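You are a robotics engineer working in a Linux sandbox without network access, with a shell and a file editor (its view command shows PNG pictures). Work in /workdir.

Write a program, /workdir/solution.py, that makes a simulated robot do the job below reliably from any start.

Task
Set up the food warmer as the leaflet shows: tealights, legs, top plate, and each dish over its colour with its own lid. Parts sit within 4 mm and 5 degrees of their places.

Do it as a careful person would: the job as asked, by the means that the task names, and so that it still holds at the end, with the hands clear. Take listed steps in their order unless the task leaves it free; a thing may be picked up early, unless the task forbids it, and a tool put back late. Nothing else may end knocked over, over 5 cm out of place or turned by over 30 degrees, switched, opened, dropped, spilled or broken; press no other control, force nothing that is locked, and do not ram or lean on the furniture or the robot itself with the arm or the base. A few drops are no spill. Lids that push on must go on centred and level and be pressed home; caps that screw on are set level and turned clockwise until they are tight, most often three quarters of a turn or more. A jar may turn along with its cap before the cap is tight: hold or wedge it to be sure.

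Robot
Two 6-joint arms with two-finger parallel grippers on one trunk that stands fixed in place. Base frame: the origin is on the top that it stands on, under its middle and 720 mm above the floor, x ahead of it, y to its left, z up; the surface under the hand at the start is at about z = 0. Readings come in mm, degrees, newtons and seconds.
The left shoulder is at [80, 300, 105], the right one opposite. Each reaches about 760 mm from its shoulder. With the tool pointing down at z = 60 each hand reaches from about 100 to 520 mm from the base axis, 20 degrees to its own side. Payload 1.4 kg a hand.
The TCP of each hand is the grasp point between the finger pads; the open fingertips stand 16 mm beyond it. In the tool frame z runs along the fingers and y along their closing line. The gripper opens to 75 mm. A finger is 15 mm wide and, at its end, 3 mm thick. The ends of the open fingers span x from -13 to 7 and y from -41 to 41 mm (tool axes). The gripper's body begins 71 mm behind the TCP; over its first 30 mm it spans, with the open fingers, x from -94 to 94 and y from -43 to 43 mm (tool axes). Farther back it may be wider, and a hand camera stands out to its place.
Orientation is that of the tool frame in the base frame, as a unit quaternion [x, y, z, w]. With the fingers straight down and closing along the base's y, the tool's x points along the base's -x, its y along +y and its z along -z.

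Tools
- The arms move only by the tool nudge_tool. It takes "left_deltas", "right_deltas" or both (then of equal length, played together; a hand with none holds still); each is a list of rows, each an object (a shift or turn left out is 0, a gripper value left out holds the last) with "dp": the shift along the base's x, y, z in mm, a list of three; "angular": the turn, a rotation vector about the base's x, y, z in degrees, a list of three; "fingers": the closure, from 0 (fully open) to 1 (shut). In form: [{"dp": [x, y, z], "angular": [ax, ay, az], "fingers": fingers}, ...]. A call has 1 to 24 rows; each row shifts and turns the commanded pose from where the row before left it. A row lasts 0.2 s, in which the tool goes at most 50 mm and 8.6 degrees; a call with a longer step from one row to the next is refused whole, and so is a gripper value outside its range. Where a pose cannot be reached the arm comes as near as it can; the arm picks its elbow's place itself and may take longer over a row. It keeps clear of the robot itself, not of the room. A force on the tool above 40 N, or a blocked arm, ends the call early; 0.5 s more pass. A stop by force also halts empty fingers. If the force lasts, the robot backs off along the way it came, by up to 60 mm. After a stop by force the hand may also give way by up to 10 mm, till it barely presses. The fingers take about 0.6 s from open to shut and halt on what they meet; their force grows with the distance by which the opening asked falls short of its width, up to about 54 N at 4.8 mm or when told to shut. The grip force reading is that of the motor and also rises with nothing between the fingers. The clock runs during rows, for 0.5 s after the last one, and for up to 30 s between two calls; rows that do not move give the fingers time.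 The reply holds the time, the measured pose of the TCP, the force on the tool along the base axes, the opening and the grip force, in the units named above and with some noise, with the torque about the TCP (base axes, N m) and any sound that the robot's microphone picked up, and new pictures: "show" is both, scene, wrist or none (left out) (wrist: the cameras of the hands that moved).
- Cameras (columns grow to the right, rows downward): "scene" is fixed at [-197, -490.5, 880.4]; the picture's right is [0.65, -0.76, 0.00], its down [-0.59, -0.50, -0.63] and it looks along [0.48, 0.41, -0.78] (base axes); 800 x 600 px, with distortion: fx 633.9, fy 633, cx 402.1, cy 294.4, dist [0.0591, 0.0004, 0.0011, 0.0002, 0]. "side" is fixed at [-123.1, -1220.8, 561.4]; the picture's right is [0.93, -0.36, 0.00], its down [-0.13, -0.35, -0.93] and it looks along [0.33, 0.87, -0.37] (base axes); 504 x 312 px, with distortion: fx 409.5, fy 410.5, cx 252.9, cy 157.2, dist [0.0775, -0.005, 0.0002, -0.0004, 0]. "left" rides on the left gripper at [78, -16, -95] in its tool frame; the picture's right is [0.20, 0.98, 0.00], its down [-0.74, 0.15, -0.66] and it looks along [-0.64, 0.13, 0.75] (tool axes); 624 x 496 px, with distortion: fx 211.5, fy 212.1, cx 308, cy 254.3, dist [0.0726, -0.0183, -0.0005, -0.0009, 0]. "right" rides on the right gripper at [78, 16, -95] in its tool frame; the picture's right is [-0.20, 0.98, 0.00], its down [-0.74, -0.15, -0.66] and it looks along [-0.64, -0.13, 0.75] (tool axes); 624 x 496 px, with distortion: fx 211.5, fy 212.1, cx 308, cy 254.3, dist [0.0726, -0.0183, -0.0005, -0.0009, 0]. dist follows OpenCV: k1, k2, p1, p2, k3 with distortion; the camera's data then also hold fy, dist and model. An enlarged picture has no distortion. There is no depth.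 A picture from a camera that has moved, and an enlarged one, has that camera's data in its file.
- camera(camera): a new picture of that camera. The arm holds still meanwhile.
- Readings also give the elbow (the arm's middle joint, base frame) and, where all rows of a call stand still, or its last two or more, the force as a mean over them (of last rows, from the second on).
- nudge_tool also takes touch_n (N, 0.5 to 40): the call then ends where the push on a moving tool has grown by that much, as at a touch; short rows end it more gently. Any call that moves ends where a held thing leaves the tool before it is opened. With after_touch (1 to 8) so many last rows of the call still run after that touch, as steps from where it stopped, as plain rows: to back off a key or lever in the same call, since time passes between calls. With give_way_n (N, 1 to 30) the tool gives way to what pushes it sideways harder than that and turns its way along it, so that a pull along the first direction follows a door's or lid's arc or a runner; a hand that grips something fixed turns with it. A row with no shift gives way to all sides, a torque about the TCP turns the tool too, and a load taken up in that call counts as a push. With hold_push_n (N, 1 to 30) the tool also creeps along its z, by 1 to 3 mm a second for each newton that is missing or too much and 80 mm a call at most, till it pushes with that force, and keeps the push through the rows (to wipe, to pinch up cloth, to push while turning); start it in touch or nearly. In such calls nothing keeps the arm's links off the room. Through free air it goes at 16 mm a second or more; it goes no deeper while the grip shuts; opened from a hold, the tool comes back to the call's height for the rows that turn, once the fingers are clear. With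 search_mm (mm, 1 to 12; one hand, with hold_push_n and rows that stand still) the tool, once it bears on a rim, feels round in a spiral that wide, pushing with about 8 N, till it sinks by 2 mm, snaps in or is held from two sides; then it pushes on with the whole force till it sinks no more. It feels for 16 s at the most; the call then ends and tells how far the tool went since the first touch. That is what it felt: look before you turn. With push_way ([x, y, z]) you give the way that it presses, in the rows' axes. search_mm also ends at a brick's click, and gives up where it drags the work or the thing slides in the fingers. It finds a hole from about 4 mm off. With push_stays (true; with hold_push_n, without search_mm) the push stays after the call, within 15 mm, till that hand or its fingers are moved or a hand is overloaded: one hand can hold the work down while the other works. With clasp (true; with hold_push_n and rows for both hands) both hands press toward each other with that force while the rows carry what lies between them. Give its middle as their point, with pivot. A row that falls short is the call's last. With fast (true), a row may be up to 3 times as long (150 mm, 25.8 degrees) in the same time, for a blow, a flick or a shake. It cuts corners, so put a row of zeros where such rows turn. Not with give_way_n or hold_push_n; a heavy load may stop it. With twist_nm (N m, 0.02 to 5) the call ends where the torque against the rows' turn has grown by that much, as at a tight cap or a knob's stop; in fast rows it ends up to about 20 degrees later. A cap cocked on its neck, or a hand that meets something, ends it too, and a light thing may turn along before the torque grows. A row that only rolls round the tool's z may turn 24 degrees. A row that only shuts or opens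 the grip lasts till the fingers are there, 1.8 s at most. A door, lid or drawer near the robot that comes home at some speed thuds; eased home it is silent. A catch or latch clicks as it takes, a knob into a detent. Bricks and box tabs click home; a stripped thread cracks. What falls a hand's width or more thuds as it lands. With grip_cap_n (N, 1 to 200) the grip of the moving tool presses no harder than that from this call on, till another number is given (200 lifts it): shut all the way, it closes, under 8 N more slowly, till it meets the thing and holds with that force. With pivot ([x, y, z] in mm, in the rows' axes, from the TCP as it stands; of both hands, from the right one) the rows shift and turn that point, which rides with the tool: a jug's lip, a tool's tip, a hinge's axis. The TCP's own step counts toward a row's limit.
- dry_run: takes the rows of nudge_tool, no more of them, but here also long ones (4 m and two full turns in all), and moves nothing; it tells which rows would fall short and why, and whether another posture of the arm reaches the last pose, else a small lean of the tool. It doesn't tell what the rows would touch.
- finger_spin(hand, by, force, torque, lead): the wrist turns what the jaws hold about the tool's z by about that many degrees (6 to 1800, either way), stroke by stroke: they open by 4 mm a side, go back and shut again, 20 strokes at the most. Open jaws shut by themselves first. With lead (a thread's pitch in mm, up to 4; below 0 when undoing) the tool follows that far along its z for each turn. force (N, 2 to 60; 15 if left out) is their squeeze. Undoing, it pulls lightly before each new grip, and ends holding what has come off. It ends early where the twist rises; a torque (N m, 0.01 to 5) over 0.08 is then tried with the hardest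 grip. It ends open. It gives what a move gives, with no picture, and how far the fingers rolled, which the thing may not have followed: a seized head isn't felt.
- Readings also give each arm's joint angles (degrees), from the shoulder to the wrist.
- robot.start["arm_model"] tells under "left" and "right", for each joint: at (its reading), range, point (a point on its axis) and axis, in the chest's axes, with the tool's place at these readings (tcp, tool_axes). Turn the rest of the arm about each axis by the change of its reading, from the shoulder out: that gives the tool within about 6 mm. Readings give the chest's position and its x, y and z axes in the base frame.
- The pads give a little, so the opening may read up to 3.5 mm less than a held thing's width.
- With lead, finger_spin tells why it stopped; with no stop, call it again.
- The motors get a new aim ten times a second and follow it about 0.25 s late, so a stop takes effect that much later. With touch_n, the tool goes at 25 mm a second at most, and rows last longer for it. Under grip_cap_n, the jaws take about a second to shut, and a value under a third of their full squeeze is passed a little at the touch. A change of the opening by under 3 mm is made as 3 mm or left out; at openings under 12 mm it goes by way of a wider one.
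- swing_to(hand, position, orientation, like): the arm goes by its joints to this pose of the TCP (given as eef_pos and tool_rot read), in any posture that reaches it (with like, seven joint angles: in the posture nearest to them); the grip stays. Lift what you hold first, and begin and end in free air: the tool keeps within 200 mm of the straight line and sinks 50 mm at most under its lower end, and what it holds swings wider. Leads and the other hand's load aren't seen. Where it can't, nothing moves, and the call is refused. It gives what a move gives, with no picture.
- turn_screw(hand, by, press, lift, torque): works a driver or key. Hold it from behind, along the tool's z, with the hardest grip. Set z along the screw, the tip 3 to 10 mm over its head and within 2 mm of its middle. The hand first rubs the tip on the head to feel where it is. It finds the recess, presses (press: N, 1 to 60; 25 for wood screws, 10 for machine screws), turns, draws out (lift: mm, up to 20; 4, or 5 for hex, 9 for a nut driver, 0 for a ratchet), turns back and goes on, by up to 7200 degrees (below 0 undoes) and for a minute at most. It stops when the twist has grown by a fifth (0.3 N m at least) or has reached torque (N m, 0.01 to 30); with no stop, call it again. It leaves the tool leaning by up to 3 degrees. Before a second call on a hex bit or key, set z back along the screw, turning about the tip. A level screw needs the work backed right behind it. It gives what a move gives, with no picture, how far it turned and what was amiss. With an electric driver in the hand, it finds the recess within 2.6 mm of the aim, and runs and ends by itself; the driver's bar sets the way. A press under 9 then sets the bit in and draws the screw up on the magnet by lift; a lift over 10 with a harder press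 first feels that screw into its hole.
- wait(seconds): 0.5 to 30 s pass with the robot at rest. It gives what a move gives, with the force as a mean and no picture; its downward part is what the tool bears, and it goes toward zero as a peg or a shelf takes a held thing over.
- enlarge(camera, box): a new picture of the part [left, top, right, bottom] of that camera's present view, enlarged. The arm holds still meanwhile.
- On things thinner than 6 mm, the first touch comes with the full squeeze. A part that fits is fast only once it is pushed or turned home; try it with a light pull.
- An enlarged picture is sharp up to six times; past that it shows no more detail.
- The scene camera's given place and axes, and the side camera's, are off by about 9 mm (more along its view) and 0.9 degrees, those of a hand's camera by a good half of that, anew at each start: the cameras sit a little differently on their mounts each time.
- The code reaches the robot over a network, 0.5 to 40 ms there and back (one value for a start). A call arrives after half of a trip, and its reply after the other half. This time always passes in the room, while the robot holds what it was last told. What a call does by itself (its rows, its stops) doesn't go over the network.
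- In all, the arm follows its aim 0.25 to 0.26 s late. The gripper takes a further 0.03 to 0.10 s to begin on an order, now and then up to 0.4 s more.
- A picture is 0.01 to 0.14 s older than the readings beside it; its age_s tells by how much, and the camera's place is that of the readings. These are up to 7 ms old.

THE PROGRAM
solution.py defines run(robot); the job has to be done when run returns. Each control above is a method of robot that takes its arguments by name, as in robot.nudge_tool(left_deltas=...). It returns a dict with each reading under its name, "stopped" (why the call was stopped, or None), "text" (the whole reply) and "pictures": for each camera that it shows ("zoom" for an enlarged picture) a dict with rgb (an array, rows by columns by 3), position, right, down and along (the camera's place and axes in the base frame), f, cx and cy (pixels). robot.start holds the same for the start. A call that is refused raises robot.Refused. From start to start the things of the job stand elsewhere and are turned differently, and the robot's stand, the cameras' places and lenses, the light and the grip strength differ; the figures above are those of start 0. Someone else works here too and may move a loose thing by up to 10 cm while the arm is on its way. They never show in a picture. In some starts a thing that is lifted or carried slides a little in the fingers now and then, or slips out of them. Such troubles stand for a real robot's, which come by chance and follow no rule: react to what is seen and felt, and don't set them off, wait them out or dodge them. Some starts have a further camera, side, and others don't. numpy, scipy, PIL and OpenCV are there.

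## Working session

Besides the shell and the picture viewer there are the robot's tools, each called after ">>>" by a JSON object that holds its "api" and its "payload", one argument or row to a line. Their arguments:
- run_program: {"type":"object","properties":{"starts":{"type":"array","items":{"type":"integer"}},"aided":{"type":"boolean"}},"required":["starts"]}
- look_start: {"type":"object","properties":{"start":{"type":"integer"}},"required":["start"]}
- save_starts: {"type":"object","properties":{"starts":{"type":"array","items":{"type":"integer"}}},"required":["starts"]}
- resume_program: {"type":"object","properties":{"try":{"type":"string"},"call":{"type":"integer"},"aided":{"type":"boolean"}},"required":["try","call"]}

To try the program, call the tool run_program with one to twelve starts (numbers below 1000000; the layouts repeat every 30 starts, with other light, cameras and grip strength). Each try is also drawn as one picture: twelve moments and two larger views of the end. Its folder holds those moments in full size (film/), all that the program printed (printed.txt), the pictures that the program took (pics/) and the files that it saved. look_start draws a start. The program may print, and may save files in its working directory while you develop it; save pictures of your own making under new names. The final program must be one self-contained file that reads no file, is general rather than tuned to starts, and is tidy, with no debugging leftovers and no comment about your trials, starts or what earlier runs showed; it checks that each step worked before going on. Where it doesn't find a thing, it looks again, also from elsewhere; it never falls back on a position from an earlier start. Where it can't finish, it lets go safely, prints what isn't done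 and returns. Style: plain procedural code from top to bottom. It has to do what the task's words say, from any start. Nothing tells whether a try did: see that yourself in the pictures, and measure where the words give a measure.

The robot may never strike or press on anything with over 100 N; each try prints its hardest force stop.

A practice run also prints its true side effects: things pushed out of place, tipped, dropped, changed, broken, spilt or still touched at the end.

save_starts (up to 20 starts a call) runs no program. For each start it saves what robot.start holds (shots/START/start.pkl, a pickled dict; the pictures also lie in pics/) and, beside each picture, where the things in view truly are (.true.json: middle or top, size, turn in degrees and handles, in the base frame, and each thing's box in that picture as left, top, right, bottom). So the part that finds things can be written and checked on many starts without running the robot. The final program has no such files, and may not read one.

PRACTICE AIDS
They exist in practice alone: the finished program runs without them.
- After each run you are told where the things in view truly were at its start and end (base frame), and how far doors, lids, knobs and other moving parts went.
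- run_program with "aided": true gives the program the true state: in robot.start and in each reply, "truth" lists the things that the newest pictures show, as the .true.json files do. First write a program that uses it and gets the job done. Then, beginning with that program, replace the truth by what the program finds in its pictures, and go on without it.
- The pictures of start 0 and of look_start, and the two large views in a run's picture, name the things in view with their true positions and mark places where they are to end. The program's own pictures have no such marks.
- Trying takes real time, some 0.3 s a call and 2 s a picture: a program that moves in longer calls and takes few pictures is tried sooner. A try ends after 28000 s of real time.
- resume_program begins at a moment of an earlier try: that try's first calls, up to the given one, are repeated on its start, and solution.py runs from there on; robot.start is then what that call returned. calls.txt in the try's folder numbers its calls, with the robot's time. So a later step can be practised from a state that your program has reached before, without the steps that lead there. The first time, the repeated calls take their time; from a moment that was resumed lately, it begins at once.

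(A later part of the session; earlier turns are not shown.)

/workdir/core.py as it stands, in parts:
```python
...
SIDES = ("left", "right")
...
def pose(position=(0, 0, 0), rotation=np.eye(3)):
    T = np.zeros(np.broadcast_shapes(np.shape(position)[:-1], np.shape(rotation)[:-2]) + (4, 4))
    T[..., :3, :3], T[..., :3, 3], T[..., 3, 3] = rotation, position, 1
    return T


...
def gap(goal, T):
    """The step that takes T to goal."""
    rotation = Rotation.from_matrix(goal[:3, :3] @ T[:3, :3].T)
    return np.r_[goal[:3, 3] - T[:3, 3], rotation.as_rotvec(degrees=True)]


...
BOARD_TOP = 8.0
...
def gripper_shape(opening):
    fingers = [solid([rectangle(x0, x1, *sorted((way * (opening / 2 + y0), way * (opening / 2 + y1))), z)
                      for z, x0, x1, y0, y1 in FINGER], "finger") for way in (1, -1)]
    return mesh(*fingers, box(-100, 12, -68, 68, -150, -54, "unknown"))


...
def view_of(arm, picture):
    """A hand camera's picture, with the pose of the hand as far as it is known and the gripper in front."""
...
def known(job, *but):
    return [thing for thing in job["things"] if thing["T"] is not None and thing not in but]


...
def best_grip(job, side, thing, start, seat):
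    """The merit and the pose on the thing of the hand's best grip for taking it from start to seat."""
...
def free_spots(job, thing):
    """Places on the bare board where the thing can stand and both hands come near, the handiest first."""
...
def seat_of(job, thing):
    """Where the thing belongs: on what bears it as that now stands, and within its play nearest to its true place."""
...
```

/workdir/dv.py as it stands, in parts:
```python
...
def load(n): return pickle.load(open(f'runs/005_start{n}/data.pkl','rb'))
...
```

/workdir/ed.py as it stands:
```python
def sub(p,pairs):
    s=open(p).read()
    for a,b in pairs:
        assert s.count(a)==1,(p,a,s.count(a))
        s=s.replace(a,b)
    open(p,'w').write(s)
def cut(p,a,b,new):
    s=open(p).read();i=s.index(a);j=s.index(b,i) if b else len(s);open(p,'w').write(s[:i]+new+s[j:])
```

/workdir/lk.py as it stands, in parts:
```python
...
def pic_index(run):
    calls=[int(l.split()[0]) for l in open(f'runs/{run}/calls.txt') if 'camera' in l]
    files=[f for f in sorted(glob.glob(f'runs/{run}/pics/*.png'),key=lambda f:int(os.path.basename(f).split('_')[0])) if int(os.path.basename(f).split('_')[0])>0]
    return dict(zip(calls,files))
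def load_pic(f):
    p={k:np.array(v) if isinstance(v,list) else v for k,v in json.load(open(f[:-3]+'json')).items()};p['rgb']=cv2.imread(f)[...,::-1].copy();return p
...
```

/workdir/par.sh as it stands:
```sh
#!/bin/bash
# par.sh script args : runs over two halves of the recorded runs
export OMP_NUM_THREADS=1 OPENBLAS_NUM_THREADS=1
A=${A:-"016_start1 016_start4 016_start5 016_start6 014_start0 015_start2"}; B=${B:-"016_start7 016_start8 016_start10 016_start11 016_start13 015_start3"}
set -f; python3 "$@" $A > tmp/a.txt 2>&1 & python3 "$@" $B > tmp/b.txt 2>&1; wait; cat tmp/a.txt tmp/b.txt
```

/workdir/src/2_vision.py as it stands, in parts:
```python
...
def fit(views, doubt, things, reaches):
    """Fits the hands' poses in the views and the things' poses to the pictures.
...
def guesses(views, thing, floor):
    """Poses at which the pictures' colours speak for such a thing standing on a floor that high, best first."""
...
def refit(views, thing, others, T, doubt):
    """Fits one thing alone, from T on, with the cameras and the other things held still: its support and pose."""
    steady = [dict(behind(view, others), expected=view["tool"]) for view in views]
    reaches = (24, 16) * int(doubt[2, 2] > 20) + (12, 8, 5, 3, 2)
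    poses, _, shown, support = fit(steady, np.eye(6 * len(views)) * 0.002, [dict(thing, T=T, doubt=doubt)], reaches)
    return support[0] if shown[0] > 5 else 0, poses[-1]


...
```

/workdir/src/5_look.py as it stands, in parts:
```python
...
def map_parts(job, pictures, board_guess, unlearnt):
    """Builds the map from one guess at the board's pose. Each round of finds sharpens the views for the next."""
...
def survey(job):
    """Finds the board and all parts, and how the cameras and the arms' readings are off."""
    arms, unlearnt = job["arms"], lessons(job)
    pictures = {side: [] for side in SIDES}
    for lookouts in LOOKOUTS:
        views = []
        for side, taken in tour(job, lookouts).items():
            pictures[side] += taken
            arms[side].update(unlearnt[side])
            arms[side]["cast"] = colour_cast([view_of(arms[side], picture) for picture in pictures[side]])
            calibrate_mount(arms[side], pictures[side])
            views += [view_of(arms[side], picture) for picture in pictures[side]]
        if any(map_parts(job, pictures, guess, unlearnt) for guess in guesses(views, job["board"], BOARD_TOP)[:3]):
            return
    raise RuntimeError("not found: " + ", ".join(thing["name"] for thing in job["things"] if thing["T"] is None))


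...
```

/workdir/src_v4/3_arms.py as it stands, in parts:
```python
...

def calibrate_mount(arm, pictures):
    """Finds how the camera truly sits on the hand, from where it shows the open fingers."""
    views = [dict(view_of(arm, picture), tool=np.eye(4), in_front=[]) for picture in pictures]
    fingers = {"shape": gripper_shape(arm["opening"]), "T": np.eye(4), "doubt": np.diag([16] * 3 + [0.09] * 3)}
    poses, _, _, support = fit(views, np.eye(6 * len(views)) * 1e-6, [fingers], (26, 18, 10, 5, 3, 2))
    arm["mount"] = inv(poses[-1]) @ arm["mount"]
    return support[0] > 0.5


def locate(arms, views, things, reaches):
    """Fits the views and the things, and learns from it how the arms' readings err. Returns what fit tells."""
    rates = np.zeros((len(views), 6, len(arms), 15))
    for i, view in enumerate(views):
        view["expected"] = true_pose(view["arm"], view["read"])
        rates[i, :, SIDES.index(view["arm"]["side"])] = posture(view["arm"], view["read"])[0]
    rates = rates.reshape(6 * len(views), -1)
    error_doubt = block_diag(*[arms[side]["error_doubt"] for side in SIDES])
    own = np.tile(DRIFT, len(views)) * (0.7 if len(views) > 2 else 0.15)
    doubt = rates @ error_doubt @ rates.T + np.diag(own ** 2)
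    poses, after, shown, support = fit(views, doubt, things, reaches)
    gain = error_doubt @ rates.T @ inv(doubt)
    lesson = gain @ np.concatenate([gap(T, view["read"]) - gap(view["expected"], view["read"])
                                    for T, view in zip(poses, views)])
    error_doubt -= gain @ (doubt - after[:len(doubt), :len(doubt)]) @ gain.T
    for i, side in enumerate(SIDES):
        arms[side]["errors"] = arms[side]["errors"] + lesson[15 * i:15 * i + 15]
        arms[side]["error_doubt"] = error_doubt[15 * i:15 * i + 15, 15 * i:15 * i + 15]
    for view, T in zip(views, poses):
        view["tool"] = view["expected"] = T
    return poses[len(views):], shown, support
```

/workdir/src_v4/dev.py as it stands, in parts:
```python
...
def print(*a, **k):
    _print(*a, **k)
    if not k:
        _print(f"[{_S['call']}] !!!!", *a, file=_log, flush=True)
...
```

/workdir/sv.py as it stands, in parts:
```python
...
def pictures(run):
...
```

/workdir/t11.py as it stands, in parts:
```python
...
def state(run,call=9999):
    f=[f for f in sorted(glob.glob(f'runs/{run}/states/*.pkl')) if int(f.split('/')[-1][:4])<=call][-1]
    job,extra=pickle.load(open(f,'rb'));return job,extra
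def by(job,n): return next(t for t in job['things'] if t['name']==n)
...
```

```bash
cd /workdir; cat lg.sh; grep -n -v "^\[[0-9]*\]    \." runs/022_start42/log.txt | cut -c1-260 | sed -n 1,110p
```

```text
#!/bin/bash
# lg.sh run from to [grep]
f=$( [ -d runs/$1 ] && echo runs/$1 || ls -d runs/$1* | head -1)/log.txt
awk -v a=$2 -v b=$3 '{n=substr($1,2)+0; if(n>=a&&n<=b) print}' $f | grep -E "${4:-.}" | grep -v "SETTLE " | sed -E 's/ +/ /g; s/\[ /[/g; s/ cpu.*//; s/ t [0-9.]+$//; s/-0\. /0 /g; s/\. / /g; s/\.\]/]/g' | cut -c1-${5:-190}
1:[0] SURVEY 
14:[21]       locate cam change [-1.6 -3.9  0.3 -1.7 -4.1  1.2] [ -7.3 -10.3   0.2  -3.4  -2.9   1.2] board:617/0.79
15:[21]       locate cam change [ 2.  -4.8  2.2 -1.9 -4.4  0.3] [ -4.1 -11.3   1.6  -3.4  -2.8   0.5] board:531/0.81 base:552/0.89 plate:764/0.77 reddish:236/0.91 yellowdish:263/0.89 greendish:175/0.91 redlid:121/0.83 yellowlid:50/0.71 greenlid:105/0.91 leg1:8
16:[21]       locate cam change [ 3.  -5.6  2.2 -1.9 -4.4  0.2] [ -3.4 -11.9   1.7  -3.4  -2.8   0.4] board:504/0.84 base:551/0.89 plate:765/0.76 reddish:236/0.91 yellowdish:261/0.91 greendish:175/0.90 redlid:121/0.82 yellowlid:50/0.76 greenlid:105/0.92 leg1:8
17:[21]     board [327.7 -64.8   8. ] yaw -1.0 tilt 0.0
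18:[21]     base [ 235.5 -192.5    8. ] yaw -1.0 tilt 0.0
19:[21]     plate [ 399.8 -196.5   20. ] yaw -1.1 tilt 0.0
20:[21]     red dish [222.1 182.4   8. ] yaw 0.0 tilt 0.0
21:[21]     yellow dish [347.6 199.9   8. ] yaw -0.0 tilt 0.0
22:[21]     green dish [274.4 311.5   8. ] yaw 0.0 tilt 0.0
23:[21]     red lid [ 321.1 -454.6    8. ] yaw 0.0 tilt 0.0
24:[21]     yellow lid [ 434.5 -456.5    8. ] yaw -0.0 tilt 0.0
25:[21]     green lid [ 206.8 -452.5    8. ] yaw 0.0 tilt 0.0
26:[21]     leg 1 [444.5 331.2   8. ] yaw 89.1 tilt 0.0
27:[21]     leg 2 [442.6 208.2   8. ] yaw -91.1 tilt 0.0
28:[21]     tealight 1 [374.3 319.6   8. ] yaw 0.0 tilt 0.0
29:[21]     tealight 2 [472.3 104.6   8. ] yaw -0.0 tilt 0.0
30:[21]     tealight 3 [471.2  32.5   8. ] yaw 0.0 tilt 0.0
31:[21]    errors [ -0.7   0.1  -0.6  -3.1  -1.9  -0.9 -12.5   2.9   1.9  -0.2   0.    0.1   0.1  -0.5   0.1] mount [ 3.2  0.5 -4.9 -0.2 -0.1  0. ] cast [-0.2  0.1  0. ]
32:[21]    errors [-2.8  1.6  2.   0.9  1.8 -0.6 12.3 -2.4 -7.1  0.2 -0.  -0.3 -0.   0.3 -0.2] mount [ -0.2   1.7 -11.8  -0.1  -0.3   0.3] cast [0.  0.2 0. ]
33:[21] MOVE_ON tealight 3
34:[21] PICK tealight 3 left at [467.1  32.5  30.4] lean 24 roll 33
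41:[28]       locate cam change [-0.4  2.4 -1.1  0.7 -0.2  0.1] board:36/0.33 plate:44/0.98 leg2:26/0.81 tealight2:13/1.00 tealight3:12/1.00
42:[28]    look tealight 3 [471.4  32.5   8. ] yaw 0.0 tilt 0.0 change [ 0.2 -0.1  0.   0.   0.   0. ] TRUE [473.0, 40.0] foot 8.0 yaw -90.0 tilt 0 cpu 0.1
43:[28] SETTLE 
45:[29]    settled [-1.   0.7 -0.3  0.1  0.4  0.2]
46:[29] SETTLE 
49:[31]    settled [ 0.3  0.2  0.7 -0.1  0.1 -0.3]
52:[34]       locate cam change [-0.4 -0.2 -0.3  0.1 -0.1 -0.1] board:30/0.40 plate:45/0.96 leg2:25/0.75 tealight2:12/1.00
53:[34]       refit tealight 3 slack 0.8/1.1 support 0.96 change [ 0.1 -0.   0.2  0.7 -0.  -0.1]
54:[34]    look tealight 3 [469.6  33.5  21.3] yaw 0.2 tilt 1.2 change [-0.3 -0.2 -0.1  0.7 -0.1 -0.1] TRUE [472.0, 41.0] foot 21.0 yaw -90.0 tilt 1 cpu 0.1
55:[34] PUT_DOWN tealight 3 spot [210.  50.   8.] yaw 90.0 tilt 0.0
59:[38]       locate cam change [ 0.7  1.9 -1.   0.1 -0.5  0.1] board:98/0.98 base:53/0.78 plate:19/0.15 reddish:63/0.71 yellowdish:16/0.69 tealight2:5/1.00
60:[38]       refit tealight 3 slack 0.8/1.1 support 0.68 change [ 0.2  0.1  0.1 -1.3 -0.3  0.1]
61:[38]       refit tealight 3 slack 1.9/1.5 support 0.30 change [-0.6  1.  -3.9 -0.7 -0.5 -0. ]
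62:[38]       refit tealight 3 slack 3.0/2.1 support 0.67 change [-0.8  1.5  0.9 -1.2 -0.8  0.2]
63:[38]       refit tealight 3 slack 7.1/4.8 support 0.68 change [-1.4  2.3  1.4 -1.  -0.6  0.3]
64:[38]    look tealight 3 [209.7  51.5  28.9] yaw -60.0 tilt 1.8 change [ 1.2  1.9 -0.4 -1.7 -0.6  0.2] TRUE [212.0, 54.0] foot 28.0 yaw -150.0 tilt 0 cpu 0.2
65:[38] SETTLE 
69:[41]    settled [-0.2  0.5  0.2 -0.2  0.1  0.1]
82:[53] LET_GO tealight 3 [212.1  47.8   8.9] yaw -60.0 tilt 0.7 left at [209.9  51.2  28.1] lean 23 roll -1
85:[56]       locate cam change [-0.2 -0.5 -0.2  0.2 -0.1 -0.1] board:94/0.98 base:70/0.71 plate:23/0.28 reddish:57/0.72 yellowdish:10/0.24 tealight2:5/1.00
86:[56]       refit plate slack 0.1/8.0 support 0.41 change [ 6.4  0.6  0.   0.   0.  -0.6]
87:[56]       refit plate slack 0.1/8.0 support 0.17 change [ 4.   6.1  0.  -0.  -0.   0.7]
88:[56]       refit plate slack 0.1/8.0 support 0.24 change [ 2.6 -1.6  0.  -0.  -0.   0.2]
89:[56]       refit plate slack 0.1/8.0 support 0.13 change [ 7.1  8.6  0.  -0.   0.   0.5]
90:[56]       refit tealight 3 slack 0.7/1.0 support 1.00 change [-0.3 -0.1  0.5 -0.8 -0.6 -0. ]
91:[56]    look tealight 3 [211.8  47.7   8.5] yaw -60.0 tilt 1.0 change [-0.3 -0.1  0.5 -0.8 -0.6 -0. ] TRUE [213.0, 50.0] foot 8.0 yaw -150.0 tilt 0 cpu 1.2
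92:[56] MOVE_ON tealight 3
93:[56] PICK tealight 3 right at [211.8  47.7  29.5] lean 0 roll -0
100:[63]       locate cam change [ 1.6  2.2 -0.2 -0.5  0.3 -0.3] board:35/0.71 base:37/0.97 plate:36/0.76 tealight3:24/1.00
101:[63]    look tealight 3 [212.9  48.2   8. ] yaw -60.0 tilt 0.0 change [1.1 0.4 0.  0.  0.  0. ] TRUE [213.0, 50.0] foot 8.0 yaw -150.0 tilt 0 cpu 0.1
102:[63] SETTLE 
105:[65]    settled [ 0.4 -1.  -0.7  0.2 -0.1  0.1]
106:[65] SETTLE 
109:[67]    settled [-0.1 -0.1 -1.4 -0.3  0.1  0.1]
113:[70] !!!! Setback: the fingers missed the tealight 3.
114:[70] MOVE_ON tealight 3
115:[70] PICK tealight 3 right at [212.9  48.2  29.5] lean 0 roll 30
119:[74]       locate cam change [-4.5  4.6  0.1 -0.6  0.6  0.1] board:22/1.00 base:40/1.00 plate:4/1.00 leg2:23/0.45 tealight2:5/1.00 tealight3:24/1.00
120:[74]    look tealight 3 [212.8  48.2   8. ] yaw -60.0 tilt 0.0 change [-0.1 -0.   0.   0.   0.   0. ] TRUE [213.0, 50.0] foot 8.0 yaw -150.0 tilt 0 cpu 0.1
121:[74] SETTLE 
124:[76]    settled [ 0.3 -0.2  0.3  0.1 -0.  -0.1]
125:[76] SETTLE 
128:[78]    settled [-0.2 -0.4 -1.3 -0.6  0.1 -0.1]
132:[81] !!!! Setback: the fingers missed the tealight 3.
133:[81] MOVE_ON tealight 3
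134:[81] PICK tealight 3 right at [212.8  48.2  29.5] lean 0 roll -30
138:[85]       locate cam change [ 3.1 -5.6 -1.1 -0.8  0.   0. ] board:61/0.98 base:36/0.91 plate:62/0.83 reddish:38/0.47 greendish:5/1.00 tealight3:21/1.00
139:[85]    look tealight 3 [212.2  50.1   8. ] yaw -60.0 tilt 0.0 change [-0.5  1.9 -0.  -0.   0.   0. ] TRUE [213.0, 50.0] foot 8.0 yaw -150.0 tilt 0 cpu 0.1
140:[85] SETTLE 
143:[87]    settled [-0.5 -0.2 -1.1 -0.7  0.5  0.2]
144:[87] SETTLE 
147:[89]    settled [ 0.5 -0.   0.3 -0.1 -0.1  0.3]
151:[92] !!!! Setback: the fingers missed the tealight 3.
152:[92] MOVE_ON tealight 3
153:[92] PICK tealight 3 right at [212.2  50.1  29.5] lean 0 roll 60
157:[96]       locate cam change [-0.  -0.5 -1.6 -0.6  0.3 -0.1] board:33/0.18 base:39/0.00 yellowdish:60/0.09 tealight1:8/0.10 tealight3:24/0.05
158:[96]       refit base slack 0.1/8.0 support 0.00 change [0. 0. 0. 0. 0. 0.]
159:[96]       refit base slack 0.1/8.0 support 0.02 change [-1.5 -1.2  0.   0.   0.   0.4]
160:[96]       refit base slack 0.1/8.0 support 0.03 change [ 1.9 -1.9 -0.   0.  -0.   1.1]
161:[96]       refit base slack 0.1/8.0 support 0.08 change [-2.3  3.2  0.  -0.   0.  -0.3]
162:[96]       refit yellow dish slack 0.1/8.0 support 0.73 change [11.6 -5.3  0.   0.  -0.   0. ]
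163:[96]       refit tealight 3 slack 0.1/8.0 support 1.00 change [ 11.2 -10.   -0.   -0.   -0.    0. ]
164:[96]       locate cam change [ 0.  -0.3 -1.5 -0.7  0.3 -0. ] board:33/0.18 base:39/0.00 yellowdish:60/0.73 tealight1:10/0.17 tealight3:25/1.00
165:[96]    look tealight 3 [223.5  40.3   8. ] yaw -60.0 tilt 0.0 change [11.3 -9.8 -0.  -0.  -0.   0. ] TRUE [213.0, 50.0] foot 8.0 yaw -150.0 tilt 0 cpu 0.7
166:[96] !!!! Setback: the tealight 3 has been moved.
167:[96] MOVE_ON tealight 3
168:[96] SEARCH ['base']
183:[119]       locate cam change [ 0.2 -2.5  1.5 -0.4 -0.7  0.2] [ 0.6 -2.7  1.2 -0.3 -0.5  0.3] board:561/0.78 plate:777/0.76 reddish:263/0.87 yellowdish:266/0.08 greendish:219/0.91 redlid:110/0.84 yellowlid:58/0.88 greenlid:98/0.88 leg1:79/0.75 leg2:107/0.7
184:[119]    FOUND? base True [ 235.6 -192.4    7.8] yaw -1.1 tilt 0.0 TRUE [241.0, -190.0] foot 8.0 yaw -90.0 tilt 0
185:[119]    FOUND? yellow dish True [348.8 199.9   7.3] yaw 0.0 tilt 0.9 TRUE [346.0, 205.0] foot 8.0 yaw -90.0 tilt 0
186:[119]    FOUND? tealight 3 True [212.4  47.1   8.5] yaw -60.0 tilt 1.7 TRUE [213.0, 50.0] foot 8.0 yaw -150.0 tilt 0
187:[119] MOVE_ON tealight 3
188:[119] PICK tealight 3 right at [212.4  47.1  30. ] lean 0 roll -60
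193:[124]       locate cam change [ 1.3 -0.8 -1.2 -0.7  0.2 -0.2] board:54/0.98 base:43/0.88 plate:49/0.49 reddish:76/0.08 yellowdish:3/0.00 greendish:6/0.00 leg1:6/0.00 tealight1:10/0.26
194:[124]       refit red dish slack 0.1/8.0 support 0.62 change [-0.7  9.4 -0.  -0.   0.  -0. ]
195:[124]       refit red dish slack 0.1/8.0 support 0.62 change [-0.5  0.1 -0.  -0.   0.  -0. ]
196:[124]       locate cam change [ 1.1 -1.2 -1.1 -0.6 -0.  -0.1] board:54/0.91 base:43/0.88 plate:49/0.47 reddish:68/0.65 yellowdish:3/0.00 greendish:8/0.00 leg1:6/0.00 tealight1:10/0.22
197:[124]       refit tealight 3 slack 0.7/1.0 support 0.05 change [-0.1  0.1 -0.  -0.1 -0.2 -0. ]
198:[124]       refit tealight 3 slack 2.5/3.0 support 1.00 change [ 0.1 10.4 -1.2 -0.2  1.5  0. ]
199:[124]    look tealight 3 [212.6  57.5   7.3] yaw -60.0 tilt 1.5 change [ 0.1 10.4 -1.2 -0.2  1.5  0. ] TRUE [213.0, 50.0] foot 8.0 yaw -150.0 tilt 0 cpu 0.3
200:[124] !!!! Setback: the tealight 3 has been moved.
201:[124] MOVE_ON tealight 3
202:[124] PICK tealight 3 right at [212.6  57.5  28.8] lean 0 roll 89
207:[129]       locate cam change [-0.   0.1 -0.2 -0.1  0.   0. ] board:33/0.00 base:28/0.00 reddish:47/0.06 yellowdish:24/0.00 greendish:37/0.08
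208:[129]       refit base slack 0.1/8.0 support 0.00 change [0. 0. 0. 0. 0. 0.]
209:[129]       refit base slack 0.1/8.0 support 0.00 change [ 0.1 -0.   0.   0.   0.   0. ]
210:[129]       refit base slack 0.1/8.0 support 0.00 change [ 0.  0.  0.  0. -0.  0.]
211:[129]       refit base slack 0.1/8.0 support 0.00 change [0. 0. 0. 0. 0. 0.]
```

```bash
cd /workdir && ./lg.sh 022_start42 63 81 . 220; cat crops.py; ls runs/022_start42/ov | head -20; python3 crops.py 022_start42 200,300,1050,992 2 63 74 85 96
```

```text
[63] locate cam change [1.6 2.2 -0.2 -0.5 0.3 -0.3] board:35/0.71 base:37/0.97 plate:36/0.76 tealight3:24/1.00
[63] look tealight 3 [212.9 48.2 8 ] yaw -60.0 tilt 0.0 change [1.1 0.4 0 0 0 0 ] TRUE [213.0, 50.0] foot 8.0 yaw -150.0 tilt 0
[64] .r n3 cmd [-0.2 -1.4 -6 0.4 -0.1 0.1] got [-0.3 -2.3 -8.7 0 0 0 ] at [189.6 66 70.4] F [0.1 2.3 0.9] op 52.2 g 0.0
[65] .r n2 cmd [0.7 0.4 2.9 0 0 0 ] got [0.1 1.2 3.7 0.2 -0.1 0.1] at [189.7 67.2 74.1] F [-0.2 -0.3 0 ] op 52.2 g 0.0
[65] settled [0.4 -1 -0.7 0.2 -0.1 0.1]
[66] .r n5 cmd [0.8 0.1 -19.2 0.2 -0.1 0.1] got [0.9 0.3 -15.1 0.4 -0.2 0 ] at [190.6 67.5 59 ] F [-0.7 0.3 1.2] op 52.2 g 0.1
[67] .r n2 cmd [-0.2 -0.4 -3 0 0 0 ] got [0 -0.1 -2.7 0.2 0 0 ] at [190.6 67.4 56.3] F [1.3 0.5 0.8] op 52.2 g 0.1
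[67] settled [-0.1 -0.1 -1.4 -0.3 0.1 0.1]
[68] .r n3 cmd [0 0 0 0 0 0] got [0.4 -0.6 -2.8 -0.2 0 0.2] at [191 66.8 53.5] F [0.5 -0.1 0.6] op 0.0 g 0.5
[69] .r n3 cmd [0 0 0 0 0 0] got [-0.3 0.1 0.1 0 0 0.2] at [190.7 66.9 53.6] F [-0.1 0.8 -0.4] op 52.2 g 0.0
[70] .r n4 cmd [-0.3 -1.7 17.3 -0.2 0 0.4] got [-0.7 -2.3 13.6 -0.4 0.2 0 ] at [190 64.6 67.2] F [-0.2 0.8 -0.7] op 52.2 g 0.1
[70] !!!! Setback: the fingers missed the tealight 3.
[70] MOVE_ON tealight 3
[70] PICK tealight 3 right at [212.9 48.2 29.5] lean 0 roll 30
[71] .r n3 cmd [0 0 0 0 0 0] got [0 0.1 0.1 0 0 0 ] at [190 64.7 67.3] F [-0.4 0 -0.3] op 52.2 g 0.1
[72] .r n8 cmd [-1 0.1 10.5 -1.7 -1.9 29.5] got [0.1 0.2 12.8 -1.7 -1.8 29.6] at [190.1 64.9 80.1] F [0.2 2.2 -0.2] op 52.2 g 0.0
[73] .r n2 cmd [-0.7 1.2 0.1 0.5 -0.2 -0.1] got [-1.2 1.1 -0.7 0.3 -0.2 -0.2] at [188.9 66 79.4] F [1.7 1 1.1] op 52.2 g 0.1
[74] locate cam change [-4.5 4.6 0.1 -0.6 0.6 0.1] board:22/1.00 base:40/1.00 plate:4/1.00 leg2:23/0.45 tealight2:5/1.00 tealight3:24/1.00
[74] look tealight 3 [212.8 48.2 8 ] yaw -60.0 tilt 0.0 change [-0.1 0 0 0 0 0 ] TRUE [213.0, 50.0] foot 8.0 yaw -150.0 tilt 0
[75] .r n3 cmd [4.8 -3.9 -6 0.4 -0.5 -0.2] got [3.1 -3.2 -5.3 0.6 -0.4 0 ] at [192 62.8 74.1] F [0.6 2.6 0.5] op 52.2 g 0.0
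[76] .r n2 cmd [2.2 -0.7 0 0 0 0 ] got [1.9 -0.4 -0.2 -0.1 -0.1 0 ] at [193.9 62.4 73.9] F [-1.5 1 -0.4] op 52.2 g 0.1
[76] settled [0.3 -0.2 0.3 0.1 0 -0.1]
[77] .r n5 cmd [0.6 0.9 -18.2 0.1 0 -0.1] got [0.8 1 -14.5 0.7 -0.1 -0.1] at [194.7 63.4 59.4] F [-0.3 0.3 0.7] op 52.2 g 0.1
[78] .r n2 cmd [-0.2 -0.3 -3 0 0 0 ] got [0 0.2 -2.3 0 0 0 ] at [194.7 63.6 57.1] F [0.5 0.1 1.2] op 52.2 g 0.2
[78] settled [-0.2 -0.4 -1.3 -0.6 0.1 -0.1]
[79] .r n3 cmd [0 0 0 0 0 0] got [0.2 -1.3 -2.9 -0.3 -0.2 -0.1] at [194.9 62.3 54.2] F [0.8 0.9 0.4] op 0.0 g 28.4
[80] .r n3 cmd [0 0 0 0 0 0] got [-0.1 0 0.1 0 0 0 ] at [194.8 62.3 54.3] F [-0.2 -0.1 -0.1] op 52.2 g 0.1
[81] .r n4 cmd [-0.2 -2.5 17.2 -0.3 -0.2 -0.1] got [0.1 -2.8 14.3 -0.4 0.2 0 ] at [194.9 59.5 68.6] F [-1.4 -2.9 -1 ] op 52.2 g 0.2
[81] !!!! Setback: the fingers missed the tealight 3.
[81] MOVE_ON tealight 3
[81] PICK tealight 3 right at [212.8 48.2 29.5] lean 0 roll -30
import sys,cv2,glob,numpy as np
run=sys.argv[1];box=[int(v) for v in sys.argv[2].split(',')];cols=int(sys.argv[3]);ims=[]
for n in sys.argv[4:]:
    f=glob.glob(f'runs/{run}/ov/{int(n):04d}_*.jpg')[0];im=cv2.imread(f)[box[1]:box[3],box[0]:box[2]].copy()
    cv2.putText(im,n,(5,25),0,0.8,(0,255,255),2);ims.append(im)
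while len(ims)%cols: ims.append(np.zeros_like(ims[0]))
im=np.vstack([np.hstack(ims[i:i+cols]) for i in range(0,len(ims),cols)])
k=min(1,1500/im.shape[1]);cv2.imwrite('tmp/c.png',cv2.resize(im,None,fx=k,fy=k,interpolation=cv2.INTER_AREA))
0028_left.jpg
0034_left.jpg
0038_left.jpg
0056_left.jpg
0063_right.jpg
0074_right.jpg
0085_right.jpg
0096_right.jpg
0124_right.jpg
0129_right.jpg
0157_right.jpg
0165_left.jpg
0169_left.jpg
0175_left.jpg
0178_left.jpg
0196_left.jpg
```

View /workdir/tmp/c.png

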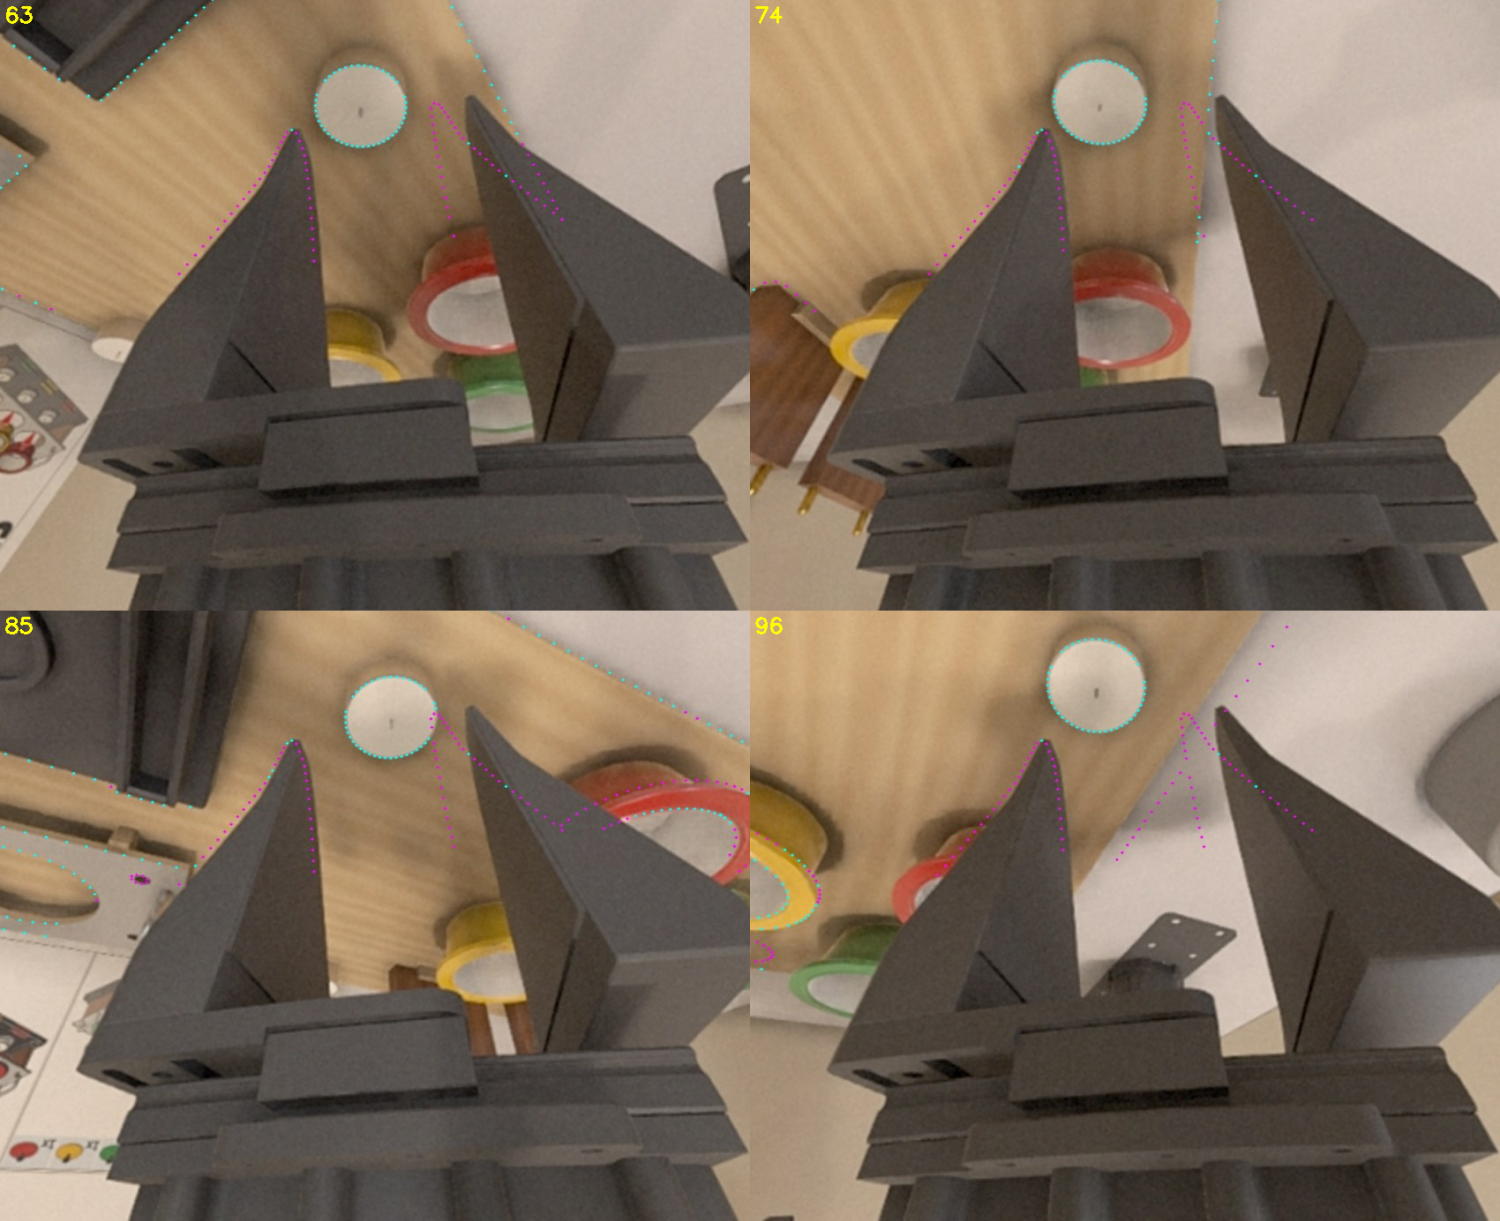

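```bash
cd /workdir && cat > t28.py <<'EOF'
"""Mount calibration on recorded surveys."""
from lk import *
def arm_pics(run):
    job,_=pickle.load(open(glob.glob(f'runs/{run}/states/*_survey.pkl')[0],'rb'));idx=pic_index(run)
    for side in SIDES:
        arm=job['arms'][side];arm['opening']=75.0
        yield arm,[load_pic(f) for c,f in idx.items() if c<=21 and side in os.path.basename(f)]
def one(arm,pics,start,reaches=(26,18,10,5,3,2)):
    arm=dict(arm,mount=arm['read_mount'])
    views=[dict(view_of(arm,p),tool=np.eye(4),in_front=[]) for p in pics]
    fingers={"shape":gripper_shape(75),"T":pose(start),"doubt":np.diag([16]*3+[0.09]*3)}
    poses,_,shown,support=fit(views,np.eye(6*len(views))*1e-6,[fingers],reaches)
    return support[0],gap(inv(poses[-1])@arm['mount'],arm['mount'])
if __name__=='__main__':
  for pat in sys.argv[1:]:
    for d in sorted(glob.glob(f'runs/{pat}')):
      run=os.path.basename(d)
      for arm,pics in arm_pics(run):
        t0=time.time();r=[one(arm,pics,s) for s in [(0,0,0),(0,0,-7),(0,0,7),(0,7,0),(0,-7,0),(7,0,0),(-7,0,0)]]
        b=max(r,key=lambda e:e[0]);print(run,arm['side'][0],len(pics),f'{r[0][0]:.2f}',r[0][1],'| best',f'{b[0]:.2f}',b[1][:3],' '.join(f'{e[0]:.2f}' for e in r[1:]),f'{time.time()-t0:.1f}s')
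EOF
A="022_*" B="020_*" ./par.sh t28.py
```

```text
022_start30 l 4 0.98 [12.9 -2.7 -6.8  0.5 -0.  -0.3] | best 0.98 [12.9 -2.7 -6.9] 0.98 0.98 0.98 0.50 0.98 0.98 0.8s
022_start30 r 5 0.95 [-3.3  1.1  4.9  0.   0.3 -0.2] | best 0.95 [-3.3  1.1  4.9] 0.95 0.95 0.95 0.95 0.95 0.95 0.8s
022_start31 l 4 0.98 [-4.4  0.  -2.4 -0.4 -0.   0.1] | best 0.98 [-4.4  0.1 -2.4] 0.98 0.98 0.98 0.98 0.98 0.98 0.8s
022_start31 r 5 0.93 [-5.3  0.8  2.9 -0.1 -0.4  0. ] | best 0.93 [-5.3  0.8  2.9] 0.93 0.93 0.93 0.93 0.93 0.93 0.9s
022_start32 l 4 0.98 [ 3.6  4.  -7.   0.1 -0.2 -0.2] | best 0.98 [ 3.6  3.9 -6.9] 0.98 0.98 0.98 0.98 0.98 0.98 0.8s
022_start32 r 5 0.93 [-0.2  3.5 -3.9  0.1  0.2  0. ] | best 0.93 [-0.2  3.5 -4. ] 0.93 0.93 0.93 0.93 0.93 0.93 0.9s
022_start33 l 4 0.98 [ 0.  -1.  -1.1  0.4 -0.3 -0.4] | best 0.98 [-0.  -1.  -1.1] 0.98 0.98 0.98 0.98 0.98 0.98 0.7s
022_start33 r 5 0.94 [ 0.3 -1.8  2.  -0.4  0.2 -0. ] | best 0.94 [ 0.3 -1.8  2. ] 0.94 0.94 0.94 0.94 0.94 0.94 0.9s
022_start34 l 4 0.96 [-5.8  2.9 13.6 -0.1 -0.3  0.1] | best 0.96 [-5.8  2.9 13.6] 0.96 0.96 0.96 0.96 0.96 0.96 0.8s
022_start34 r 5 0.96 [ 6.7  5.7 -6.9 -0.  -0.  -0. ] | best 0.96 [ 6.7  5.7 -7. ] 0.96 0.96 0.47 0.96 0.96 0.96 0.9s
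022_start35 l 4 0.98 [-4.7  7.   6.8 -0.2  0.1  0.1] | best 0.98 [-4.7  7.   6.8] 0.98 0.98 0.51 0.98 0.98 0.98 0.8s
022_start35 r 5 0.94 [-1.2  3.2 -0.7  0.   0.4 -0.2] | best 0.94 [-1.2  3.2 -0.7] 0.94 0.94 0.94 0.94 0.94 0.94 0.9s
022_start36 l 4 0.97 [ 3.6 -5.4 -0.3  0.4 -0.3 -0.3] | best 0.98 [ 3.6 -5.4 -0.4] 0.97 0.98 0.97 0.48 0.97 0.98 0.8s
022_start36 r 5 0.93 [-12.    0.3   5.8  -0.2  -0.1   0.2] | best 0.93 [-12.    0.3   5.8] 0.93 0.93 0.51 0.47 0.93 0.35 0.9s
022_start37 l 4 0.98 [ 6.6  1.4 -1.  -0.2  0.  -0.1] | best 0.98 [ 6.6  1.4 -1. ] 0.98 0.98 0.98 0.98 0.98 0.98 0.7s
022_start37 r 5 0.93 [-1.8  2.6 -2.9  0.1  0.1  0. ] | best 0.93 [-1.7  2.6 -2.9] 0.93 0.93 0.93 0.93 0.93 0.93 0.8s
022_start38 l 4 0.96 [10.2 -1.1 -5.3  0.2 -0.1 -0.1] | best 0.97 [10.2 -1.1 -5.3] 0.96 0.97 0.97 0.96 0.97 0.96 0.7s
022_start38 r 5 0.96 [ 5.   1.4 -2.6 -0.2 -0.1  0.3] | best 0.96 [ 5.   1.4 -2.6] 0.96 0.96 0.96 0.96 0.96 0.96 0.8s
022_start39 l 4 0.99 [ 2.3  0.4 -0.5  0.  -0.2 -0.1] | best 0.99 [ 2.3  0.4 -0.5] 0.99 0.99 0.99 0.99 0.99 0.99 0.7s
022_start39 r 5 0.95 [ 3.6  4.4 -2.4 -0.1  0.1  0. ] | best 0.95 [ 3.6  4.4 -2.5] 0.95 0.95 0.95 0.95 0.95 0.95 0.9s
022_start41 l 4 0.98 [-3.3 -1.2  1.5  0.2  0.4 -0. ] | best 0.98 [-3.3 -1.2  1.5] 0.98 0.98 0.98 0.98 0.98 0.98 0.8s
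022_start41 r 5 0.94 [-3.5 -2.2  0.2 -0.6  0.2  0.2] | best 0.95 [-3.5 -2.3  0.2] 0.94 0.94 0.95 0.95 0.95 0.94 1.0s
022_start42 l 4 0.96 [ 3.1  0.5 -4.8 -0.2 -0.1  0. ] | best 0.96 [ 3.1  0.5 -4.8] 0.96 0.96 0.96 0.96 0.96 0.96 0.8s
022_start42 r 5 0.44 [ -0.6   1.5 -11.7  -0.2  -0.3   0.3] | best 0.94 [-13.1  -8.3   7.9] 0.43 0.43 0.94 0.37 0.94 0.43 0.9s
020_start16 l 4 0.98 [ 5.5 -0.9 -2.2  0.1  0.1 -0.1] | best 0.98 [ 5.4 -0.9 -2.2] 0.98 0.98 0.98 0.98 0.98 0.98 0.8s
020_start16 r 5 0.95 [-10.3   1.5   7.8   0.2  -0.5  -0.1] | best 0.95 [-10.3   1.5   7.8] 0.95 0.95 0.52 0.95 0.95 0.95 0.9s
020_start17 l 4 0.98 [-1.8 -2.8 -0.4 -0.2 -0.1  0.1] | best 0.98 [-1.8 -2.8 -0.4] 0.98 0.98 0.98 0.98 0.98 0.98 0.7s
020_start17 r 5 0.94 [-1.5 -3.  -6.   0.   0.1  0.1] | best 0.94 [-1.5 -3.1 -6. ] 0.94 0.94 0.94 0.94 0.94 0.94 0.8s
020_start18 l 4 0.98 [-2.5 -3.3  1.5 -0.4 -0.2  0.3] | best 0.98 [-2.5 -3.3  1.5] 0.98 0.98 0.98 0.98 0.98 0.98 0.7s
020_start18 r 5 0.95 [ 6.8 -3.3  0.7 -0.1  0.2 -0.1] | best 0.95 [ 6.8 -3.3  0.7] 0.95 0.95 0.95 0.95 0.95 0.95 0.9s
020_start19 l 4 0.98 [ 2.8  2.7 -0.1  0.  -0.   0. ] | best 0.98 [ 2.8  2.7 -0.1] 0.98 0.98 0.98 0.98 0.98 0.98 0.7s
020_start19 r 5 0.92 [-2.6 -2.4 -4.5  0.5  0.3 -0.3] | best 0.92 [-2.6 -2.5 -4.5] 0.92 0.92 0.92 0.92 0.92 0.92 0.9s
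020_start20 l 4 0.99 [ 2.9 -0.4 -4.1 -0.  -0.1  0.1] | best 0.99 [ 2.9 -0.3 -4.1] 0.99 0.99 0.99 0.99 0.99 0.99 0.7s
020_start20 r 5 0.96 [ 6.5  3.6  0.4 -0.1 -0.1  0. ] | best 0.96 [6.5 3.6 0.4] 0.96 0.96 0.44 0.96 0.96 0.96 0.9s
020_start21 l 4 0.98 [-4.6 -3.1  2.5  0.2  0.2 -0.1] | best 0.98 [-4.6 -3.1  2.5] 0.98 0.98 0.98 0.98 0.98 0.98 0.8s
020_start21 r 5 0.94 [ 3.4 -0.8 -3.9 -0.4  0.3  0.1] | best 0.95 [ 3.4 -0.8 -3.9] 0.94 0.94 0.95 0.94 0.94 0.94 0.9s
020_start22 l 4 0.99 [-0.6  0.  -2.7  0.  -0.1  0. ] | best 0.99 [-0.6  0.1 -2.7] 0.99 0.99 0.99 0.99 0.99 0.99 0.8s
020_start22 r 5 0.95 [-0.3  1.4  5.  -0.1  0.   0.1] | best 0.95 [-0.3  1.4  5. ] 0.95 0.95 0.95 0.95 0.95 0.95 0.9s
020_start23 l 4 0.99 [ 1.  -0.5 -4.  -0.1 -0.1  0.1] | best 0.99 [ 1.  -0.5 -4. ] 0.99 0.99 0.99 0.99 0.99 0.99 0.7s
020_start23 r 5 0.94 [ 1.3 -0.3 -5.5 -0.1  0.3  0.1] | best 0.94 [ 1.3 -0.4 -5.5] 0.94 0.94 0.94 0.94 0.94 0.94 0.8s
020_start24 l 4 0.99 [-2.   0.1  1.4 -0.2 -0.1 -0.1] | best 0.99 [-2.   0.1  1.4] 0.99 0.99 0.99 0.99 0.99 0.99 0.7s
020_start24 r 5 0.94 [  8.2   4.4 -12.1   0.4  -0.3  -0. ] | best 0.94 [  8.2   4.4 -12.2] 0.94 0.94 0.94 0.94 0.94 0.94 0.8s
020_start25 l 4 0.97 [ 4.1  0.2  3.1  0.  -0.1 -0.1] | best 0.97 [4.1 0.2 3.2] 0.97 0.97 0.97 0.96 0.97 0.96 0.7s
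020_start25 r 5 0.95 [-3.5 -6.9  2.4  0.  -0.2  0.1] | best 0.95 [-3.5 -6.9  2.4] 0.95 0.95 0.95 0.50 0.95 0.50 0.9s
020_start26 l 4 0.97 [ 4.9  0.9  0.6 -0.1 -0.3 -0. ] | best 0.97 [4.9 0.9 0.5] 0.97 0.97 0.97 0.97 0.97 0.97 0.8s
020_start26 r 5 0.93 [-1.3  0.2 -4.3 -0.2 -0.4  0.2] | best 0.93 [-1.3  0.1 -4.2] 0.93 0.93 0.93 0.93 0.93 0.93 1.0s
020_start27 l 4 0.98 [ 3.9 -1.2 -1.5 -0.3 -0.4 -0.1] | best 0.98 [ 3.9 -1.2 -1.5] 0.98 0.98 0.98 0.98 0.98 0.98 0.8s
020_start27 r 5 0.94 [-1.9  5.  -1.  -0.6 -0.3  0.3] | best 0.94 [-1.9  5.  -1. ] 0.94 0.94 0.94 0.94 0.94 0.94 0.9s
```

```bash
cd /workdir && python3 - <<'EOF'
from ed import *
cut('src/3_arms.py','def calibrate_mount','def locate','''def calibrate_mount(arm, pictures):
    """Finds how the camera truly sits on the hand, from where it shows the open fingers. Tells whether they fit."""
    views = [dict(view_of(arm, picture), tool=np.eye(4), in_front=[]) for picture in pictures]
    fingers, doubt = {"shape": gripper_shape(arm["opening"])}, np.diag([25] * 3 + [0.09] * 3)
    tries = [refit(views, fingers, [], pose(shift), doubt) for shift in product((-9, 0, 9), repeat=3)]
    support, T = refit(views, fingers, [], max(tries, key=lambda entry: entry[0])[1], doubt)
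    arm["mount"] = inv(T) @ arm["mount"]
    return support > 0.7


''')
sub('src/5_look.py',[('''        views = []
        for side, taken in tour''','''        views, calibrated = [], True
        for side, taken in tour'''),('''            calibrate_mount(arms[side], pictures[side])
''','''            calibrated &= calibrate_mount(arms[side], pictures[side])
'''),('''        if any(map_parts(job, pictures, guess, unlearnt) for guess in guesses(views, job["board"], BOARD_TOP)[:3]):
            return
''','''        for guess in guesses(views, job["board"], BOARD_TOP)[:3] if calibrated else []:
            if map_parts(job, pictures, guess, unlearnt):
                return
''')])
EOF
./build.sh dev; cat > t29.py <<'EOF'
from t28 import *
for pat in sys.argv[1:]:
    for d in sorted(glob.glob(f'runs/{pat}')):
      run=os.path.basename(d)
      for arm,pics in arm_pics(run):
        old=arm['mount'];arm['mount']=arm['read_mount'];t0=time.time();ok=calibrate_mount(arm,pics)
        g=gap(arm['mount'],old)
        if not ok or norm(g)>0.4: print(run,arm['side'],ok,g.round(2).tolist(),f'{time.time()-t0:.1f}')
EOF
A="022_*" B="020_*" ./par.sh t29.py; ./lg.sh 022_start31 150 260 "MOVE|PICK|PUT|!!!|FOUND|look yellow" 200 | head -20; grep -n "yellow dish slack" runs/022_start31/log.txt | head
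```

```text
022_start42 right True [-12.82, -10.29, 19.69, -0.59, 0.39, -0.27] 2.7
[177] MOVE_ON tealight 2
[177] PICK tealight 2 right at [236.5 -191.9 47 ] lean 6 roll -1
[186] PUT_DOWN tealight 2 seat [238.1 -191.1 21.9] yaw 0.1 tilt 0.0
[203] MOVE_ON tealight 1
[203] PICK tealight 1 left at [367.5 325.2 29.5] lean 0 roll 85
[216] PUT_DOWN tealight 1 seat [237.6 -93.1 21.9] yaw 0.2 tilt 0.0
[237] MOVE_ON leg 2
[258] FOUND? yellow dish True [312.3 116.2 8 ] yaw 0.0 tilt 0.0 TRUE [315.0, 116.0] foot 8.0 yaw -92.0 tilt 0
[258] MOVE_ON leg 2
[258] !!!! Setback: no hand can get at the leg 2.
[258] MOVE_ON leg 2
[258] !!!! Setback: no hand can get at the leg 2.
[258] MOVE_ON leg 2
[258] !!!! Setback: no hand can get at the leg 2.
[258] MOVE_ON leg 2
[258] !!!! Setback: no hand can get at the leg 2.
[258] MOVE_ON leg 2
[258] !!!! Setback: no hand can get at the leg 2.
[258] MOVE_ON leg 2
[258] !!!! Setback: no hand can get at the leg 2.
341:[210]       refit yellow dish slack 0.1/8.0 support 0.00 change [0. 0. 0. 0. 0. 0.]
342:[210]       refit yellow dish slack 0.1/8.0 support 0.00 change [-0.8 -1.1 -0.   0.  -0.   0. ]
343:[210]       refit yellow dish slack 0.1/8.0 support 0.00 change [0. 0. 0. 0. 0. 0.]
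344:[210]       refit yellow dish slack 0.1/8.0 support 0.00 change [ 0.  0.  0. -0.  0.  0.]
356:[216]       refit yellow dish slack 0.1/8.0 support 0.00 change [0. 0. 0. 0. 0. 0.]
357:[216]       refit yellow dish slack 0.1/8.0 support 0.00 change [ 0.  0.  0.  0. -0.  0.]
358:[216]       refit yellow dish slack 0.1/8.0 support 0.00 change [ 0.  0.  0. -0.  0.  0.]
359:[216]       refit yellow dish slack 0.1/8.0 support 0.00 change [0. 0. 0. 0. 0. 0.]
```

```bash
cd /workdir && cat > t30.py <<'EOF'
from t11 import *
job,_=state('022_start31');t=by(job,'leg 2')
for x in known(job): print(x['name'],x['T'][:3,3],x['seen'])
print([s[:2,3] for s in free_spots(job,t)])
seat=seat_of(job,t)
for side in SIDES: print(side,best_grip(job,side,t,t['T'],seat)[0],job['arms'][side]['errors'][:9])
for spot in free_spots(job,t): print('   spot',spot[:2,3],[round(best_grip(job,s,t,t['T'],spot)[0],1) for s in SIDES],[round(best_grip(job,s,t,spot,seat)[0],1) for s in SIDES])
EOF
python3 t30.py
```

```text
board [328.  -60.2   8. ] True
base [ 237.6 -190.8    7.9] True
plate [ 403.3 -191.    20. ] True
red dish [218.2 185.3   8. ] True
yellow dish [312.3 116.2   8. ] True
green dish [267.8 315.2   8. ] True
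red lid [ 328.1 -450.7    8. ] True
yellow lid [ 442.  -450.3    8. ] True
green lid [ 214.3 -450.8    8. ] True
leg 1 [438.1 338.6   8. ] True
leg 2 [438.2 215.4   8. ] True
tealight 1 [237.4 -92.9  21.9] True
tealight 2 [ 238.  -191.6   21.9] True
tealight 3 [ 237.4 -288.5   22. ] True
[array([430.,  70.]), array([430., 100.])]
left -inf [-0.2 -0.1  0.4  0.7  0.   1.9  1.5  0.6  0.2]
right -inf [ 0.2 -0.2  0.3  0.6 -0.1 -1.1  0.4 -1.7  0.5]
   spot [430.  70.] [np.float64(28.9), -inf] [-inf, -inf]
   spot [430. 100.] [np.float64(30.3), -inf] [-inf, -inf]
```

```bash
cd /workdir && cat plan_test.py; grep -n "slipped" runs/022_start39/log.txt runs/022_start37/log.txt | head; grep -n "!!!" runs/022_start32/log.txt
```

```text
"""Whole job on the kinematic stand-in with sampled arm errors."""
import sys,io,contextlib
from fake import *
core.look=core.search=lambda *a,**k:None
rng=np.random.default_rng(int(sys.argv[1]));scale=float(sys.argv[3]) if len(sys.argv)>3 else 1
import fake
for n in range(int(sys.argv[2])):
    robot=Fake(0);job=fake.job=new_job(robot)
    for t in job['things']: t['T']=t['home']=upright(*W[t['name']]);t['seen']=True
    job['base']['colour']=list(COLOURS)
    for a in job['arms'].values(): a['errors'][:9]=rng.normal(size=9)*(0.7,0.4,0.6,3,1.5,1.8,3,3,2)*scale
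    cur={};hist=[]
    def pick_(job,t,g,f=pick):
        robot.width=np.mean(GRIPS[t['kind']]['spans']);hist.append(t['name'][0]+t['name'].split()[-1][0]+''.join(s[0].upper() for s in g));f(job,t,g)
    core.pick=pick_;o=io.StringIO();t0=time.time()
    with contextlib.redirect_stdout(o): park(job,SIDES);ok=attempt(job,core.build)
    msgs=o.getvalue().strip().split('\n')
    print(ok,*[a['errors'][1:4].sum().round(1) for a in job['arms'].values()],' '.join(hist),robot.calls,f'{time.time()-t0:.0f}s',len(msgs),sorted(set(m[:60] for m in msgs))[-3:],flush=True)
runs/022_start39/log.txt:867:[505] !!!! Setback: the green dish slipped out of the right hand.
runs/022_start37/log.txt:926:[527] !!!! Setback: the yellow dish slipped out of the right hand.
runs/022_start37/log.txt:968:[562] !!!! Setback: the yellow dish slipped out of the right hand.
51:[34] !!!! Setback: something is in the hand's way.
1084:[644] !!!! The food warmer is set up.
```

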